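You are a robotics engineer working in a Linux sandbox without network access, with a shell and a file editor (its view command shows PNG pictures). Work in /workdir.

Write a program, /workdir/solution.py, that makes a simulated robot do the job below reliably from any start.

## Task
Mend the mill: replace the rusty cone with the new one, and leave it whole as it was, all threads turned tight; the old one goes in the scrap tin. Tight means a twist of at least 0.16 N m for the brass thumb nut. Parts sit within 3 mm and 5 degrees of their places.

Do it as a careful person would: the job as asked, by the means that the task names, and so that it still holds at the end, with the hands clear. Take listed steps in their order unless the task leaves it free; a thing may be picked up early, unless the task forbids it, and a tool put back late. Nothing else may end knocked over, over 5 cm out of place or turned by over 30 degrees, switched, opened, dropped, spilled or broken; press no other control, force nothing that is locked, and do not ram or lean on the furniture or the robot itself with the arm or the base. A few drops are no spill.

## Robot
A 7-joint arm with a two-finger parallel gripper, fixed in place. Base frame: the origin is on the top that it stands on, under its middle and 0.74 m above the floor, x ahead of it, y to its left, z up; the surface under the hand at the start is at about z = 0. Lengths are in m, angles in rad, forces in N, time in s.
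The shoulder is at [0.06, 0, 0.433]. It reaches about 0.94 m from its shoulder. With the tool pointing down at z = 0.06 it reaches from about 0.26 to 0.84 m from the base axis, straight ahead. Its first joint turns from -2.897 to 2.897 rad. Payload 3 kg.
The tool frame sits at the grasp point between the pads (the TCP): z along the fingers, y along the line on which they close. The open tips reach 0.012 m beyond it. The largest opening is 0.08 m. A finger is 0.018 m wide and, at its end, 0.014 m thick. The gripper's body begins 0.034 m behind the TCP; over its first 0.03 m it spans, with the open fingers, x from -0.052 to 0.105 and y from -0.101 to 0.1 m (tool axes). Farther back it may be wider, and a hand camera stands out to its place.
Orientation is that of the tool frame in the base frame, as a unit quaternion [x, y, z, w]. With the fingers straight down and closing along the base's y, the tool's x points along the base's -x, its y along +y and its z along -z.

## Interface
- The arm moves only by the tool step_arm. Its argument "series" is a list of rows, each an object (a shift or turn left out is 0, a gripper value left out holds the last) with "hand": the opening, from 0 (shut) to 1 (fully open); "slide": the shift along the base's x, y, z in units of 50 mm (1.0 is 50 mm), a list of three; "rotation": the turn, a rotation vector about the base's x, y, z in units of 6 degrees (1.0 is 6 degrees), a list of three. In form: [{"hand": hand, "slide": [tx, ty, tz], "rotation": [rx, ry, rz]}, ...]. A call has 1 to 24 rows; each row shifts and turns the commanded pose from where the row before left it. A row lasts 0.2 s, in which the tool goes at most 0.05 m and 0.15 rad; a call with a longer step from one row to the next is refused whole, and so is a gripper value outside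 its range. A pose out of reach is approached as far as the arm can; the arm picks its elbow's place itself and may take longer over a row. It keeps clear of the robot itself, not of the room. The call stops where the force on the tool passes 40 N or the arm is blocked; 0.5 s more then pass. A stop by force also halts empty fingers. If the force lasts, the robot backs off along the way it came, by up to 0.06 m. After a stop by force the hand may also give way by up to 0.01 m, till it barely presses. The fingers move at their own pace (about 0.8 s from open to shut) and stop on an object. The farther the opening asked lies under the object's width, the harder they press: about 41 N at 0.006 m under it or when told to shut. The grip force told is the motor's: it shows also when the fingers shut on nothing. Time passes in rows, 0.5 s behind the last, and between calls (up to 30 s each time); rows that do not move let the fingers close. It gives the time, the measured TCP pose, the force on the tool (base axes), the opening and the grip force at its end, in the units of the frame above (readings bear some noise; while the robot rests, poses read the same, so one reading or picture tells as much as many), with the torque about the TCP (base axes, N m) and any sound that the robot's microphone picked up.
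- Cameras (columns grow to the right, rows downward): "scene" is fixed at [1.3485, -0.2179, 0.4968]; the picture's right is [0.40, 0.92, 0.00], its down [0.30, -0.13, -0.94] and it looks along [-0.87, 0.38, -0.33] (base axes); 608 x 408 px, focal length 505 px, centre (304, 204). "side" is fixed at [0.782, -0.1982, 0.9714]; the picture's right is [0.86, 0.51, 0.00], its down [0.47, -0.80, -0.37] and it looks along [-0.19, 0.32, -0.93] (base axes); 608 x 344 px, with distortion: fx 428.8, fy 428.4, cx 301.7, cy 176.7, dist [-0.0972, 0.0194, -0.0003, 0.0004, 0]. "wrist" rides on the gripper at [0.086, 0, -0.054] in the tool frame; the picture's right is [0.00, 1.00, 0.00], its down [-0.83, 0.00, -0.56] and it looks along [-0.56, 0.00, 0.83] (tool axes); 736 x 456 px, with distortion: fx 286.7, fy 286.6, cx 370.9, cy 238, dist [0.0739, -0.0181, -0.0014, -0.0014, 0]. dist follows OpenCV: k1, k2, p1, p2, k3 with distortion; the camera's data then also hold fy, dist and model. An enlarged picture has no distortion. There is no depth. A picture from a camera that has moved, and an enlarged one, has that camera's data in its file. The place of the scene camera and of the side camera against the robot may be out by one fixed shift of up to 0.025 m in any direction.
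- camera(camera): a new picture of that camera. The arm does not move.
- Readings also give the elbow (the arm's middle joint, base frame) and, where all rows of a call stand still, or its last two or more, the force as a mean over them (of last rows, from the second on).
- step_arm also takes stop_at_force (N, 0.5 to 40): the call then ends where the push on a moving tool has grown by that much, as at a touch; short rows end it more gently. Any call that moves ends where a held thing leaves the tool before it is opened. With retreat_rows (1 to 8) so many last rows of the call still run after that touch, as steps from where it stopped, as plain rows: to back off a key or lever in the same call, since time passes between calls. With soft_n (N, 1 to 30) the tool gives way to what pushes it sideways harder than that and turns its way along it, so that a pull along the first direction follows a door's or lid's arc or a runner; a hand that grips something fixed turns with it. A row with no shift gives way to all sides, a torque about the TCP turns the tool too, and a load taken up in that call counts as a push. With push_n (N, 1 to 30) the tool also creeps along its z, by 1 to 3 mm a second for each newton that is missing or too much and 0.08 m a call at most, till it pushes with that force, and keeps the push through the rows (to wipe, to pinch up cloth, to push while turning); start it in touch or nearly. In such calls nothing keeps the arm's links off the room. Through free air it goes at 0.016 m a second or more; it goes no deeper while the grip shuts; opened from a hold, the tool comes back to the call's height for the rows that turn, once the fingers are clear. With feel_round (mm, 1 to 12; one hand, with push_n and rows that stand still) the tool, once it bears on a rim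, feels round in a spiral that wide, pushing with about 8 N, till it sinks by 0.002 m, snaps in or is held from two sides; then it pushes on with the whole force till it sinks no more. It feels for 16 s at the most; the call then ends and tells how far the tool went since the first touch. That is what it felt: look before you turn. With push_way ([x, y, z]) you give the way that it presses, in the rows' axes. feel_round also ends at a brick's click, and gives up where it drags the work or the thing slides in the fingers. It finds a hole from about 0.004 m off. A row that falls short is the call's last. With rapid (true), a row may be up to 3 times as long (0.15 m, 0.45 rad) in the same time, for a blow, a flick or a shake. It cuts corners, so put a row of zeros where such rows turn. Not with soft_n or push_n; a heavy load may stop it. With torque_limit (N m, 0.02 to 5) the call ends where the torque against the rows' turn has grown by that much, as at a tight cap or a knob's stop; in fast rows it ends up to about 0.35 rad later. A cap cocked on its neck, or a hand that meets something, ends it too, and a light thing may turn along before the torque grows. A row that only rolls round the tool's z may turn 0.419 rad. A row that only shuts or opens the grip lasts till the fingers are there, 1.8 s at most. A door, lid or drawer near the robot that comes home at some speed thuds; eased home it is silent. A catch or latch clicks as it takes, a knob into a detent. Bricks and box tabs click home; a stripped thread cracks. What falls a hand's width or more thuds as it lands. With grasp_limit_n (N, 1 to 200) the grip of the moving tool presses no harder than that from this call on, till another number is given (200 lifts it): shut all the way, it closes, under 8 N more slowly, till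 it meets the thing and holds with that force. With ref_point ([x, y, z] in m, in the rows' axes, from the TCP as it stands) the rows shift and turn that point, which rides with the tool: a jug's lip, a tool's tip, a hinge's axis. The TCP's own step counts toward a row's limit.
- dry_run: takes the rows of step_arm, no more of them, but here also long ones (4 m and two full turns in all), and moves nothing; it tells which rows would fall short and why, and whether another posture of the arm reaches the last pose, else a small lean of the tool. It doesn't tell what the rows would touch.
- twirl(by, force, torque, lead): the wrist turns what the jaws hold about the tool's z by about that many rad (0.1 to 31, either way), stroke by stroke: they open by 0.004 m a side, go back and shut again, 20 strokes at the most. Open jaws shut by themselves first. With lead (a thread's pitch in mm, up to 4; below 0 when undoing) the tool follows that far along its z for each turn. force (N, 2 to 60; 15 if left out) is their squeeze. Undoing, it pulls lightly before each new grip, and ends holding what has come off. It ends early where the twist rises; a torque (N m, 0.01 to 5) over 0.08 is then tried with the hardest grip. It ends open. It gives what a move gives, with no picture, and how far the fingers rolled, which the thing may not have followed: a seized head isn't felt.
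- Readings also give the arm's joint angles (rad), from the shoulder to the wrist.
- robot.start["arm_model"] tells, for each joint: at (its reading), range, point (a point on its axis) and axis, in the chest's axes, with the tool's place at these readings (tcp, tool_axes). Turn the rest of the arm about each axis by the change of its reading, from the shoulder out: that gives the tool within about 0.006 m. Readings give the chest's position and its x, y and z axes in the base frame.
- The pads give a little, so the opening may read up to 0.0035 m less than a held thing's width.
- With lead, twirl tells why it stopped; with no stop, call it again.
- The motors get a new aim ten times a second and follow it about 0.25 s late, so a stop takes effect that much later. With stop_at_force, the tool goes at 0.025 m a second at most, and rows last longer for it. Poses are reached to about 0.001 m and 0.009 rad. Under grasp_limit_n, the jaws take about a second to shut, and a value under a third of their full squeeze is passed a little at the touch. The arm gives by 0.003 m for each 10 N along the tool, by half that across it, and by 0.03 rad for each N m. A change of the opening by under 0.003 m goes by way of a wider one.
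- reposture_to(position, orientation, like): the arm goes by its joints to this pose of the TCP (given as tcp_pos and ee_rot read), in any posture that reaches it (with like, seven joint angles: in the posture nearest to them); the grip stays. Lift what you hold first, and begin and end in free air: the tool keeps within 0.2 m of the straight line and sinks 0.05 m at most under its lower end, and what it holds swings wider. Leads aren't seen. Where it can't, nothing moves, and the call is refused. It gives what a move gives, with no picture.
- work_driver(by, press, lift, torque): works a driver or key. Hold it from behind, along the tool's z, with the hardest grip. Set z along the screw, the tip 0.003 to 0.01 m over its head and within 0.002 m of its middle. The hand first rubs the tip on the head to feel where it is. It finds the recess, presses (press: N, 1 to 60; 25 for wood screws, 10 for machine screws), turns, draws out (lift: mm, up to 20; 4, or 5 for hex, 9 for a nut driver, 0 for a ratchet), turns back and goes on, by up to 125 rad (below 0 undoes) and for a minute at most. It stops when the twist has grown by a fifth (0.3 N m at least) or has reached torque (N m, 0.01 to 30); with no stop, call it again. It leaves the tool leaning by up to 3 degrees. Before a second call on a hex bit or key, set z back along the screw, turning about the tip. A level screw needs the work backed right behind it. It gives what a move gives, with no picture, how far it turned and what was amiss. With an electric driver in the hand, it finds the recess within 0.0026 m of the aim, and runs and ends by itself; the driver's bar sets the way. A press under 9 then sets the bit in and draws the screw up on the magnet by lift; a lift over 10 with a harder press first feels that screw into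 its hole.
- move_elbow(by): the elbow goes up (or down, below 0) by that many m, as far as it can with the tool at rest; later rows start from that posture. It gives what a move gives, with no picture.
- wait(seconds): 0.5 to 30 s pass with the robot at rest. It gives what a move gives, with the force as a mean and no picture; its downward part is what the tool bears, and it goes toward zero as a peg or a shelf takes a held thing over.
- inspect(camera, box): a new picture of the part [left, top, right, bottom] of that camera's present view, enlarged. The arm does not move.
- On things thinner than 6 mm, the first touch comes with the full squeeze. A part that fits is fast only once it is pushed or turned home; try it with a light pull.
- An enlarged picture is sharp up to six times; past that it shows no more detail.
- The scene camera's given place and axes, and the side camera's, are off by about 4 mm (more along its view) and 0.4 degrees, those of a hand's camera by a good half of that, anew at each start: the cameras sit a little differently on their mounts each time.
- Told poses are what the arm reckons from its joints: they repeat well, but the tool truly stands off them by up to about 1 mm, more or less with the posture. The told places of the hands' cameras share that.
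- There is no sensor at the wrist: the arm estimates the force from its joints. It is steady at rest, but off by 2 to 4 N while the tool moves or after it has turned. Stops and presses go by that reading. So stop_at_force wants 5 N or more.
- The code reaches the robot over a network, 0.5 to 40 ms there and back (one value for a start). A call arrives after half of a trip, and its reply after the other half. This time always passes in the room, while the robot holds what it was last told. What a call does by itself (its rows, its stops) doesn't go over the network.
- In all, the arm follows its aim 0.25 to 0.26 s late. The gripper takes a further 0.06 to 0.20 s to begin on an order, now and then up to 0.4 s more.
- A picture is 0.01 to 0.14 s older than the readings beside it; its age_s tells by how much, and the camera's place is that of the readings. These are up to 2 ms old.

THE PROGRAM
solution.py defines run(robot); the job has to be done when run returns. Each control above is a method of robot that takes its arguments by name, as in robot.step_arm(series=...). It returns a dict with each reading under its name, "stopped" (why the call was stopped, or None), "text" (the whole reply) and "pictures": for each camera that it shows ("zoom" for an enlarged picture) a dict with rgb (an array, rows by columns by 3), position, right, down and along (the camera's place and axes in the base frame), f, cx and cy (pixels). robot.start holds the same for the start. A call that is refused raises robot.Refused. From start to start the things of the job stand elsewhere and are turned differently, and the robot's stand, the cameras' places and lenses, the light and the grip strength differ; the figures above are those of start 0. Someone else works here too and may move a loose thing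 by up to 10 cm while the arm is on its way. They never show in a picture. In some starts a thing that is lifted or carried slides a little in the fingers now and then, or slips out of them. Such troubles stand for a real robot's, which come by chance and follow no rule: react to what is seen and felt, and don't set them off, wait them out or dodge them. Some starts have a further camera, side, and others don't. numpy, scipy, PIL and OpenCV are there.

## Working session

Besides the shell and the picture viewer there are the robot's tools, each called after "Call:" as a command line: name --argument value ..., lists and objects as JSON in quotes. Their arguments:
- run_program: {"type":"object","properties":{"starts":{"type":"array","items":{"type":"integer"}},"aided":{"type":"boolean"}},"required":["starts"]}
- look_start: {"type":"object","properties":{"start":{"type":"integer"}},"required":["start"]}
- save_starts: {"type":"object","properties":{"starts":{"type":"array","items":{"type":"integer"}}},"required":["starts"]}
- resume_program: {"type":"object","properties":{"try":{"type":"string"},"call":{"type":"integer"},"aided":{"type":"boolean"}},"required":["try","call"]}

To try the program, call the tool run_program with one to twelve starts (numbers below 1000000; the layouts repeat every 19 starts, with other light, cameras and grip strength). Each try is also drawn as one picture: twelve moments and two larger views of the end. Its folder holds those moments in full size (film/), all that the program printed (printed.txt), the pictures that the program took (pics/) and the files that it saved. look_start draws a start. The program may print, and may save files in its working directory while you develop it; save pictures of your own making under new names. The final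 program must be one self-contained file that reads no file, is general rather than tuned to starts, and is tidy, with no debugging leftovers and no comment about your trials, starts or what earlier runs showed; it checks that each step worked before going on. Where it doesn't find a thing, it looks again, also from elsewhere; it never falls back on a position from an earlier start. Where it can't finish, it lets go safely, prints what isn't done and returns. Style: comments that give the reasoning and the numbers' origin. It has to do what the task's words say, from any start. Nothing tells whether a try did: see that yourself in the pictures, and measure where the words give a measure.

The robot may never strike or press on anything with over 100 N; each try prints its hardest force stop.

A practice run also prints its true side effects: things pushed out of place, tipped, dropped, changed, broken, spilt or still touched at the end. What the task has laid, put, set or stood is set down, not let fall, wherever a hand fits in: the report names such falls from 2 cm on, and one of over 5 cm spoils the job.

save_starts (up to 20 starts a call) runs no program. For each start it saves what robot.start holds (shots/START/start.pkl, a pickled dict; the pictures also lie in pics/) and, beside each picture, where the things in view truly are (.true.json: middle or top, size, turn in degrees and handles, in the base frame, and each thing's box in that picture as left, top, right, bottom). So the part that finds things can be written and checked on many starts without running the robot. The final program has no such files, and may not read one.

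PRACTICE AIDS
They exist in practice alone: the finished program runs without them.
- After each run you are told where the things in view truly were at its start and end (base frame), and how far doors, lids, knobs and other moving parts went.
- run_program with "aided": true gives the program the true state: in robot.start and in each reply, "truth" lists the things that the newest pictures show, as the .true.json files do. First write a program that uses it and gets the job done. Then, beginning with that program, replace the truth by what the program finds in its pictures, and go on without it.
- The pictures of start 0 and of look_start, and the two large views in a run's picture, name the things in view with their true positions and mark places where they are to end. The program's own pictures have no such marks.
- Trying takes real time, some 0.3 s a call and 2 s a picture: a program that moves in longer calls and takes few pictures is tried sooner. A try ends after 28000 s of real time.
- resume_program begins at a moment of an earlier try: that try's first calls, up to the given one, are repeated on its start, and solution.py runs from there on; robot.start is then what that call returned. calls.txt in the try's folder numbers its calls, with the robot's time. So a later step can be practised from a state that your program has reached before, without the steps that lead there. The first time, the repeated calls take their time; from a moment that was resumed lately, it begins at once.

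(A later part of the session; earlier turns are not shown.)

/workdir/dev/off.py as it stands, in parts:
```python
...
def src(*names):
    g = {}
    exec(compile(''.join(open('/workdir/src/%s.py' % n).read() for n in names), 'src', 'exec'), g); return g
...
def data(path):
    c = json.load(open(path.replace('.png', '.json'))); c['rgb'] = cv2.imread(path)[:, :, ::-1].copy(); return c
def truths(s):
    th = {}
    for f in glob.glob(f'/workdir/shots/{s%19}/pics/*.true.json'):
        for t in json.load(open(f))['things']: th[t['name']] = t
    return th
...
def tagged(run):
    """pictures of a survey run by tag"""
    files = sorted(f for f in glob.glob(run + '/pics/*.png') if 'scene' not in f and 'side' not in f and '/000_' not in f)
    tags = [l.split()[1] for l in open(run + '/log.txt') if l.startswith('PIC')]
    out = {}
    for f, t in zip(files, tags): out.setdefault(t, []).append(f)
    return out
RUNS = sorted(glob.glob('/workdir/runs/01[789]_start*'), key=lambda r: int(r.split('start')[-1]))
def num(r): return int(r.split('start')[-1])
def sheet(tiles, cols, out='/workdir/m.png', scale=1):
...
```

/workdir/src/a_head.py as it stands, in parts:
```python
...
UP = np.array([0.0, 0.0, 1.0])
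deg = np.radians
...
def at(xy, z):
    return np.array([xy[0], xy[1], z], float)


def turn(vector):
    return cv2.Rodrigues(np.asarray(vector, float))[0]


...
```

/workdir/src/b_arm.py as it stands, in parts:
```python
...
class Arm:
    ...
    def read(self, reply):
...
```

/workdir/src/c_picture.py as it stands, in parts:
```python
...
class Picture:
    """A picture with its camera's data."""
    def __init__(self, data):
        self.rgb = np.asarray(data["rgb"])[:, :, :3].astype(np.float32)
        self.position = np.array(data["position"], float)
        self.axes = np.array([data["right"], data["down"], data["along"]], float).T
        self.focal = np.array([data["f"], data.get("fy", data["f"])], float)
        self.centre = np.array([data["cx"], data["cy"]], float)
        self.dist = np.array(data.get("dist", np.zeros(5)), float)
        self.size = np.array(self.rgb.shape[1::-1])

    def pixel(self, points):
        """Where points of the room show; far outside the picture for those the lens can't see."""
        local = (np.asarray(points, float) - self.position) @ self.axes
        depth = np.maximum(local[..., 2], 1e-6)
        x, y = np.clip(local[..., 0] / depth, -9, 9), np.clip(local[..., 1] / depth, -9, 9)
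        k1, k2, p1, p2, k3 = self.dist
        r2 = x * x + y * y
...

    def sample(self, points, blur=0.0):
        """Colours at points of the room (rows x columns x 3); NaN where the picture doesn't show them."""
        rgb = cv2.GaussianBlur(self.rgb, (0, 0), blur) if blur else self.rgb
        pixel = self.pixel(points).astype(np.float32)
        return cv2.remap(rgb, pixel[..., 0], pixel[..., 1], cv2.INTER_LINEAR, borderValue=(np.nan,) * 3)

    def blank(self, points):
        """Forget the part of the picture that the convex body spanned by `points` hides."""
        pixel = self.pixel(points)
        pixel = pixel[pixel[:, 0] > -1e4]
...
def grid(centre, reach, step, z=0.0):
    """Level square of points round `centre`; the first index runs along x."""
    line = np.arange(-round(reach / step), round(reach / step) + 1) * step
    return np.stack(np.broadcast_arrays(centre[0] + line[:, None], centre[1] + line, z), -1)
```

View /workdir/m.png

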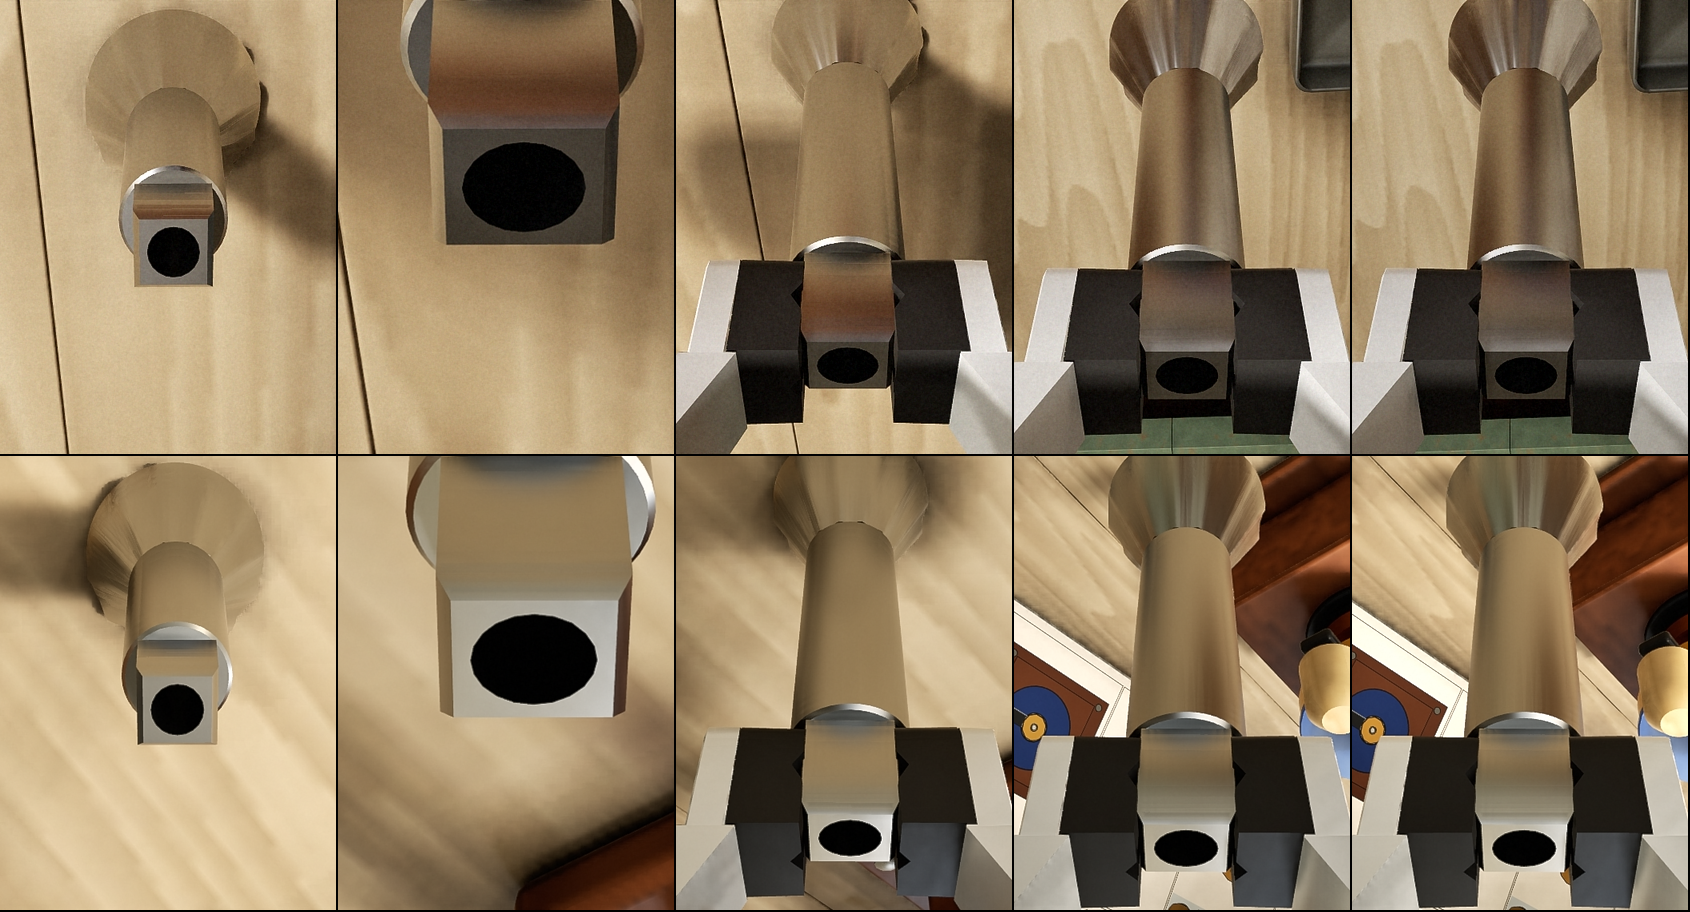

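```bash
cd /workdir && cat > src/d_fit.py <<'EOF'


# ---------------------------------------------------------------------------------------------
# Fitting a part's edges to a picture
# ---------------------------------------------------------------------------------------------

# What tells an edge's inside from its outside, as weights of red, green and blue. ANY takes each change.
BLUE, BRASS, DARK, LIGHT, ANY = (-0.7, 0, 0.7), (0.7, 0, -0.7), (-0.58,) * 3, (0.58,) * 3, (0, 0, 0)


class Edges:
    """Points along edges of a part, in its own frame (origin under its middle, z along its axis)."""

    def __init__(self, points, outward, cue, side):
        self.points, self.outward, self.cue, self.side = points, outward, cue, side

    @classmethod
    def circle(cls, z, radius, cue, side=0, count=48):
        """`side` 1 is an edge that shows where the wall faces the camera, -1 where it faces away."""
        outward = ring(np.zeros(3), 1.0, count)
        return cls(outward * radius + UP * z, outward, np.tile(cue, (count, 1)), np.full(count, side))

    @classmethod
    def line(cls, start, end, cue, count=10):
        """The part's inside lies to the left of the way from start to end."""
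        outward = np.cross(np.subtract(end, start), UP)
        outward = np.tile(outward / np.linalg.norm(outward), (count, 1))
        return cls(np.linspace(start, end, count), outward, np.tile(cue, (count, 1)), np.zeros(count))

    def fields(self):
        return self.points, self.outward, self.cue, self.side

    def __add__(self, other):
        return Edges(*map(np.concatenate, zip(self.fields(), other.fields())))

    def __getitem__(self, chosen):
        return Edges(*(field[chosen] for field in self.fields()))

    def seen(self, picture, foot, axes):
        """Those that show in the picture with the part at that pose, and their outward normals in it."""
        points, outward = foot + self.points @ axes.T, self.outward @ axes.T
        pixel = picture.pixel(points)
        along = picture.pixel(points + 1e-4 * np.cross(axes[:, 2], outward)) - pixel
        normal = along[:, ::-1] * [1, -1] / (np.linalg.norm(along, axis=1)[:, None] + 1e-9)
        normal *= np.sign(np.sum(normal * (picture.pixel(points + 1e-4 * outward) - pixel), 1))[:, None]
        shown = np.isfinite(picture.sample(points[None])[0, :, 0])
        shown &= self.side * np.sum(outward * (picture.position - points), 1) >= 0
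        return self[shown], normal[shown]


def contrast(rgb, pixel, normal, cue):
    """Change of colour across an edge at these pixels, in grey levels over 3 px."""
    def colour(where):
        where = where.astype(np.float32)
        return cv2.remap(rgb, where[..., 0], where[..., 1], cv2.INTER_LINEAR, borderValue=(np.nan,) * 3)
    step = np.nan_to_num(colour(pixel - 1.5 * normal) - colour(pixel + 1.5 * normal))
    return np.where(cue.any(-1), np.sum(step * cue, -1), np.linalg.norm(step, axis=-1))


def trace(picture, points, normal, cue, reach):
    """The pixel of the strongest edge within `reach` px across each point, and whether it is a real one."""
    offsets = np.arange(-reach, reach + 0.1, 0.5)
    pixel = picture.pixel(points)
    profile = contrast(picture.blurred(1.0), pixel + offsets[:, None, None] * normal, normal, cue)
    best = np.clip(profile.argmax(0), 1, len(offsets) - 2)
    before, peak, after = (profile[best + shift, np.arange(len(points))] for shift in (-1, 0, 1))
    real = (peak > 7) & (peak >= before) & (peak >= after)      # grain stays under 7 grey levels
    between = 0.25 * (after - before) / np.maximum(2 * peak - before - after, 1e-6)
    return pixel + (offsets[best] + np.clip(between, -0.5, 0.5))[:, None] * normal, real


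def fit(picture, edges, pose, spans, steps):
    """Fit pose(x) = (foot, axes) to the picture: x is searched over +-spans in steps, then refined.

    Gives x and the share of the edge points that lie on an edge of the picture.
    """
    x = np.zeros(len(spans))
    shown, normal = edges.seen(picture, *pose(x))
    if len(normal) < 12:
        return x, 0.0

    def place(x):
        foot, axes = pose(x)
        return foot + shown.points @ axes.T

    # Over a few millimetres each pixel moves in step with x, so one slope serves the whole search.
    pixel = picture.pixel(place(x))
    slope = np.array([picture.pixel(place(move)) - pixel for move in np.diag(steps)])
    counts = np.round(np.divide(spans, steps)).astype(int)
    trials = np.indices(2 * counts + 1).reshape(len(x), -1).T - counts
    across = contrast(picture.blurred(1.6), pixel + np.tensordot(trials, slope, 1).astype(np.float32), normal, shown.cue)
    x = trials[np.clip(across, -10, 25).mean(1).argmax()] * np.array(steps)

    for reach in (5, 3, 2.5):
        shown, normal = edges.seen(picture, *pose(x))
        if len(normal) < 12:
            return x, 0.0
        found, real = trace(picture, place(x), normal, shown.cue, reach)

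        def misses(x):
            return np.where(real, np.sum((picture.pixel(place(x)) - found) * normal, 1), 0)

        x = least_squares(lambda y: np.r_[misses(y), 0.1 * (y - x) / steps], x, loss="cauchy", x_scale=steps).x
    return x, np.mean(real & (np.abs(misses(x)) < 1.5))
EOF
python3 - <<'EOF'
s=open('/workdir/src/c_picture.py').read()
s=s.replace('''        self.size = np.array(self.rgb.shape[1::-1])
''','''        self.size = np.array(self.rgb.shape[1::-1])
        self.blurs = {0: self.rgb}

    def blurred(self, width):
        if width not in self.blurs:
            self.blurs[width] = cv2.GaussianBlur(self.rgb, (0, 0), width)
        return self.blurs[width]
''').replace('''        rgb = cv2.GaussianBlur(self.rgb, (0, 0), blur) if blur else self.rgb
''','').replace("cv2.remap(rgb, pixel[..., 0]","cv2.remap(self.blurred(blur), pixel[..., 0]").replace("blur=0.0","blur=0").replace('''(np.nan,) * 3)


def ring''','''(np.nan,) * 3)
        self.blurs = {0: self.rgb}


def ring''')
open('/workdir/src/c_picture.py','w').write(s)
EOF
cat > /tmp/cal.py <<'EOF'
import sys; sys.path.insert(0,'/workdir/dev')
from off import *
import warnings,time; warnings.simplefilter('ignore')
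globals().update(src('a_head','c_picture','d_fit'))
I=np.eye(3)
def lidE(r=0.046,zt=0.1425,zb=0.140): return Edges.circle(zt,r,BLUE,-1,72)+Edges.circle(zb,r,BLUE,1,72)
def nutE(r=0.0143,rh=0.0042,z=0.19): return Edges.circle(z-0.0007,r,BRASS,-1)+Edges.circle(z,rh,DARK,0,24)
def draw(p,E,foot,axes=I):
    im=np.nan_to_num(p.rgb).astype(np.uint8).copy(); sh,n=E.seen(p,foot,axes)
    for u in p.pixel(foot+sh.points@axes.T): cv2.circle(im,tuple(np.round(u*16).astype(int)),20,(0,255,0),-1,cv2.LINE_AA,4)
    return im
if __name__=='__main__':
  tiles=[]
  for r in RUNS:
    s=num(r); T=truths(s); M=at(T['brass hopper']['centre'],0)
    P=[Picture(data(f)) for f in tagged(r)['cal']]; out=[]
    for p in P:
        t0=time.time()
        x,q=fit(p,lidE(),lambda x:(M+[x[0],x[1],x[2]],I),[0.008,0.008,0],[0.0005]*3)
        y,q2=fit(p,nutE(),lambda y:(M+x+[y[0],y[1],0],I),[0.004,0.004],[0.0004]*2)
        out.append('%5.1f %5.1f %5.1f %.2f|%5.1f %5.1f %.2f'%(*(x*1000),q,*(y*1000),q2))
        if s==24: tiles.append(np.maximum(draw(p,lidE(),M+x),draw(p,nutE(),M+x+[*y,0]))[:,110:626])
    print(s,' || '.join(out[3:]),'%.2f'%(time.time()-t0))
  sheet(tiles[2:],4,scale=0.9)
EOF
python3 /tmp/cal.py
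```

```text
2  -1.0   2.1  -3.5 0.81| -0.9  -0.1 0.75 ||   3.4  -0.9  -3.3 0.78|  0.3   0.9 0.73 ||  -1.5  -3.6  -3.4 0.78|  0.7  -0.7 0.76 0.04
19  -1.0  -0.6  -4.7 0.81| -0.4   0.0 0.69 ||   0.7   1.6  -4.0 0.78|  0.2   0.3 0.69 ||   2.4  -0.7  -4.5 0.79|  0.1  -0.3 0.73 0.03
20  -1.0  -0.9  -1.7 0.78| -0.5   0.1 0.72 ||  -0.8   0.7  -1.5 0.78|  0.4   0.5 0.78 ||   0.7  -0.5  -1.8 0.78|  0.3  -0.4 0.73 0.03
22  -0.1  -0.6  -3.9 0.81| -0.5  -0.5 0.75 ||   0.4   0.7  -3.9 0.79| -0.1   0.8 0.71 ||   1.2  -0.6  -4.0 0.78|  0.8  -0.2 0.75 0.03
23  -2.1  -0.3  -2.9 0.79| -0.4  -0.0 0.71 ||   1.7   1.3  -3.4 0.78|  0.3   0.7 0.67 ||   0.6  -2.4  -2.9 0.78|  0.4  -0.1 0.67 0.03
24   2.7   0.9   3.6 0.79| -0.5  -0.9 0.72 ||  -1.3  -2.2   4.0 0.76| -0.4   0.6 0.64 ||  -2.3   2.8   3.5 0.79|  0.6  -0.3 0.74 0.03
25   1.2   1.0   0.8 0.79| -0.1   0.7 0.76 ||   1.7  -1.6   1.0 0.78|  0.6  -0.1 0.66 ||  -0.8  -0.8   1.1 0.78| -0.3  -0.2 0.80 0.03
26   1.0   0.7  -1.0 0.82| -0.2  -0.3 0.71 ||   1.5  -2.0  -0.8 0.75| -0.2   0.4 0.69 ||  -1.4  -1.0  -0.9 0.78|  0.3   0.2 0.69 0.03
27  -3.4   1.7  -2.4 0.78| -0.4   0.3 0.76 ||   2.9   0.9  -2.6 0.76|  0.6   0.3 0.70 ||  -1.2  -4.1  -2.2 0.78|  0.1  -0.4 0.80 0.03
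28  -1.5   0.8  -7.8 0.81| -0.5  -0.1 0.73 ||   1.4   1.7  -7.2 0.79|  0.4   0.6 0.73 ||   0.3  -1.4  -7.2 0.79|  0.4  -0.4 0.78 0.03
29   0.1  -1.7   0.2 0.78| -0.5   0.2 0.80 ||  -0.8  -0.4   0.5 0.79|  0.5   0.4 0.59 ||   0.8  -0.2   0.4 0.78|  0.0  -0.6 0.78 0.03
30  -0.5  -0.8  -0.3 0.79| -0.5   0.1 0.78 ||  -1.6   1.4  -0.5 0.79|  0.5   0.5 0.72 ||   0.6   1.3  -0.2 0.78|  0.2  -0.3 0.76 0.03
31   2.4  -1.5   0.6 0.78| -0.4   0.0 0.69 ||   0.2  -0.7   0.7 0.82|  0.1   0.2 0.33 ||   1.3   0.6   0.7 0.78|  0.3  -0.2 0.76 0.03
```

View /workdir/m.png

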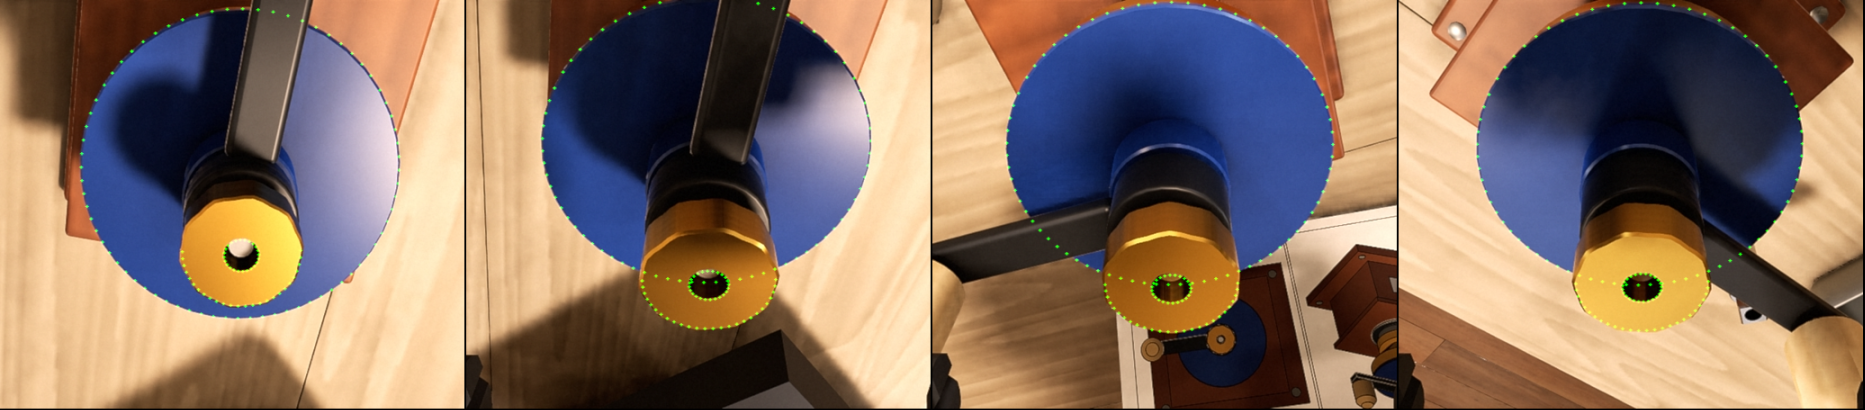

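```bash
cd /workdir && cat > /tmp/cal2.py <<'EOF'
exec(open('/tmp/cal.py').read().split("if __name__")[0])
import copy
def corrected(p,c):
    q=copy.copy(p); q.position=p.position+p.axes@c[:3]; q.axes=p.axes@turn(c[3:6]); q.focal=p.focal*(1+c[6]); return q
def observe(P,M):
    obs=[]
    for p in P:
        x,q=fit(p,lidE(),lambda x:(M+x,I),[0.008,0.008,0],[0.0005]*3)
        y,q2=fit(p,nutE(),lambda y:(M+x+[y[0],y[1],0],I),[0.004,0.004],[0.0004]*2)
        for k,(E,foot) in enumerate(((lidE(),M+x),(nutE(),M+x+[*y,0]))):
            sh,n=E.seen(p,foot,I); found,real=trace(p,foot+sh.points,n,sh.cue,3)
            obs.append((p,k,sh[real],n[real],found[real]))
    return obs
def solve(obs,M,freef=1e-6,dzs=0.001,model=None):
    sig=np.array([.003]*3+[.005]*3+[freef]+[1]*4+[dzs]+([1]*6 if model else []))
    def res(v):
        out=[]
        for p,k,E,n,found in obs:
            pts=E.points.copy()
            if model:
                m=v[12:]
                if k==0: pts+=E.outward*m[0]+UP*np.where(E.side>0,m[1],m[2])[:,None]
                else: pts+=E.outward*np.where(E.side<0,m[3],m[4])[:,None]+UP*np.where(E.side<0,m[5],0)[:,None]
            out.append(np.sum((corrected(p,v[:7]).pixel(M+[v[7+2*k],v[8+2*k],v[11]]+pts)-found)*n,1))
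        return np.concatenate(out+[v/sig])
    r=least_squares(res,np.zeros(len(sig)),loss='soft_l1',x_scale=1e-3); r=least_squares(res,r.x,loss='cauchy',x_scale=1e-3)
    return r.x,np.median(np.abs(r.fun))
for r in RUNS:
    s=num(r); T=truths(s); M=at(T['brass hopper']['centre'],0)
    P=[Picture(data(f)) for f in tagged(r)['cal']]; obs=observe(P,M)
    v,e=solve(obs,M,0.02,0.001,True); w,e2=solve(obs,M,1e-6,0.001,True)
    print(s,'cam',np.round(v[:3]*1e3,1),np.round(np.degrees(v[3:6]),2),'f %.3f'%v[6],'lid',np.round(v[7:9]*1e3,1),'nut',np.round(v[9:12]*1e3,1),'model',np.round(v[12:]*1e3,2),'e %.2f | %.2f'%(e,e2))
EOF
python3 /tmp/cal2.py
```

```text
2 cam [ 2.5  0.3 -2.7] [-0.05  0.11  0.04] f 0.007 lid [ 0.3 -0.9] nut [ 0.3 -0.8 -0.3] model [-0.32  0.72 -0.63  0.23 -0.11  0.01] e 0.42 | 0.43
19 cam [-0.7  1.8 -3.8] [ 0.16 -0.06  0.08] f 0.003 lid [0.8 0.1] nut [0.8 0.2 0.2] model [-0.22  1.08 -0.31  0.24 -0.01  0.13] e 0.32 | 0.32
20 cam [-0.4  0.5 -1. ] [ 0.05 -0.14  0.02] f 0.002 lid [-0.4 -0.2] nut [-0.3 -0.1  0.1] model [-0.19  0.84 -0.35  0.26 -0.02  0.1 ] e 0.39 | 0.39
22 cam [ 0.3  1.1 -1.9] [ 0.05 -0.05 -0.07] f 0.004 lid [ 0.4 -0.1] nut [ 0.4 -0.  -0.8] model [-0.3   0.72 -0.68  0.29 -0.11 -0.09] e 0.38 | 0.39
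23 cam [ 39.1  34.7 -36.6] [  0.48 -14.84  22.12] f 0.017 lid [-0.3 -0.8] nut [-0.3 -0.8 45.9] model [ 4.87  0.93 -0.69  1.88  0.44  0.01] e 0.33 | 0.37
24 cam [-1.9  0.   4.9] [ 0.13 -0.02 -0.23] f 0.011 lid [-0.5  0.6] nut [-0.6  0.5  0. ] model [-0.53  1.31 -0.44  0.08 -0.09  0.23] e 0.50 | 0.50
25 cam [-0.1 -1.4  0.8] [0.12 0.13 0.06] f 0.005 lid [ 0.7 -0.5] nut [ 0.7 -0.5 -0. ] model [-0.28  1.04 -0.4   0.17 -0.03  0.16] e 0.26 | 0.27
26 cam [0.4 2.6 0.6] [0.25 0.01 0.06] f 0.001 lid [ 0.5 -0.8] nut [ 0.5 -0.7  0.3] model [-0.05  1.11 -0.56  0.24 -0.05  0.22] e 0.33 | 0.33
27 cam [-0.6 -1.  -3.4] [ 0.3  -0.01  0.2 ] f 0.008 lid [-0.6 -0.6] nut [-0.6 -0.6 -0.2] model [-0.28  0.84 -0.69  0.24 -0.05  0.01] e 0.29 | 0.30
28 cam [15.3  4.2 -6.3] [-0.01 -5.5   8.19] f 0.001 lid [-0.1  0.3] nut [0.  0.3 0.9] model [ 0.66  1.04 -0.64  0.49  0.04  0.15] e 0.35 | 0.35
29 cam [ -0.4 -29.5  46.4] [ 0.25 -0.07  0.64] f 0.012 lid [ 0.3 -0.9] nut [  0.3  -0.9 -54.4] model [-0.57  1.32 -0.39  0.15 -0.09 -0.  ] e 0.34 | 0.33
30 cam [-1.1  0.8  0. ] [ 0.26 -0.07 -0.03] f 0.012 lid [-0.5  0.6] nut [-0.4  0.7 -0. ] model [-0.47  0.87 -0.43  0.2  -0.07 -0.01] e 0.31 | 0.31
31 cam [-0.8  0.3  1.5] [ 0.04 -0.06  0.05] f 0.003 lid [ 1.1 -0.4] nut [ 1.2 -0.4  0.1] model [-0.29  1.14  0.01  0.32 -0.03  0.06] e 0.47 | 0.47
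```

```bash
cd /workdir && cat > /tmp/a.py <<'EOF'
exec(open('/tmp/cal.py').read().split("if __name__")[0])
# crank geometry on the mill: views rectified at several heights, camera corrected by the lid fit
r=RUNS[6]; s=num(r); T=truths(s); M=at(T['brass hopper']['centre'],0); Y=deg(T['brass hopper']['yaw']); print(s)
P=[Picture(data(f)) for f in tagged(r)['cal']]
tiles=[]
for p in (P[0],P[1],P[2],P[3]):
    x,q=fit(p,lidE(0.046,0.142,0.141),lambda x:(M+x,I),[0.008,0.008,0],[0.0005]*3); p.position=p.position-x
    for z in (0.164,0.168):
        G=grid([0.03,0],0.055,0.00025,z)[:,120:-120]@turn(UP*Y).T+M
        im=np.rot90(np.nan_to_num(p.sample(G))/255)**0.6*255; im=np.ascontiguousarray(im)
        for k in (-28,0,28): cv2.line(im,(0,100+k),(440,100+k),(255,0,0),1)
        for k in range(0,441,40): cv2.line(im,(k+20,0),(k+20,8),(255,0,0),1)
        tiles.append(im)
sheet(tiles,4)
EOF
python3 /tmp/a.py
```

```text
25
```

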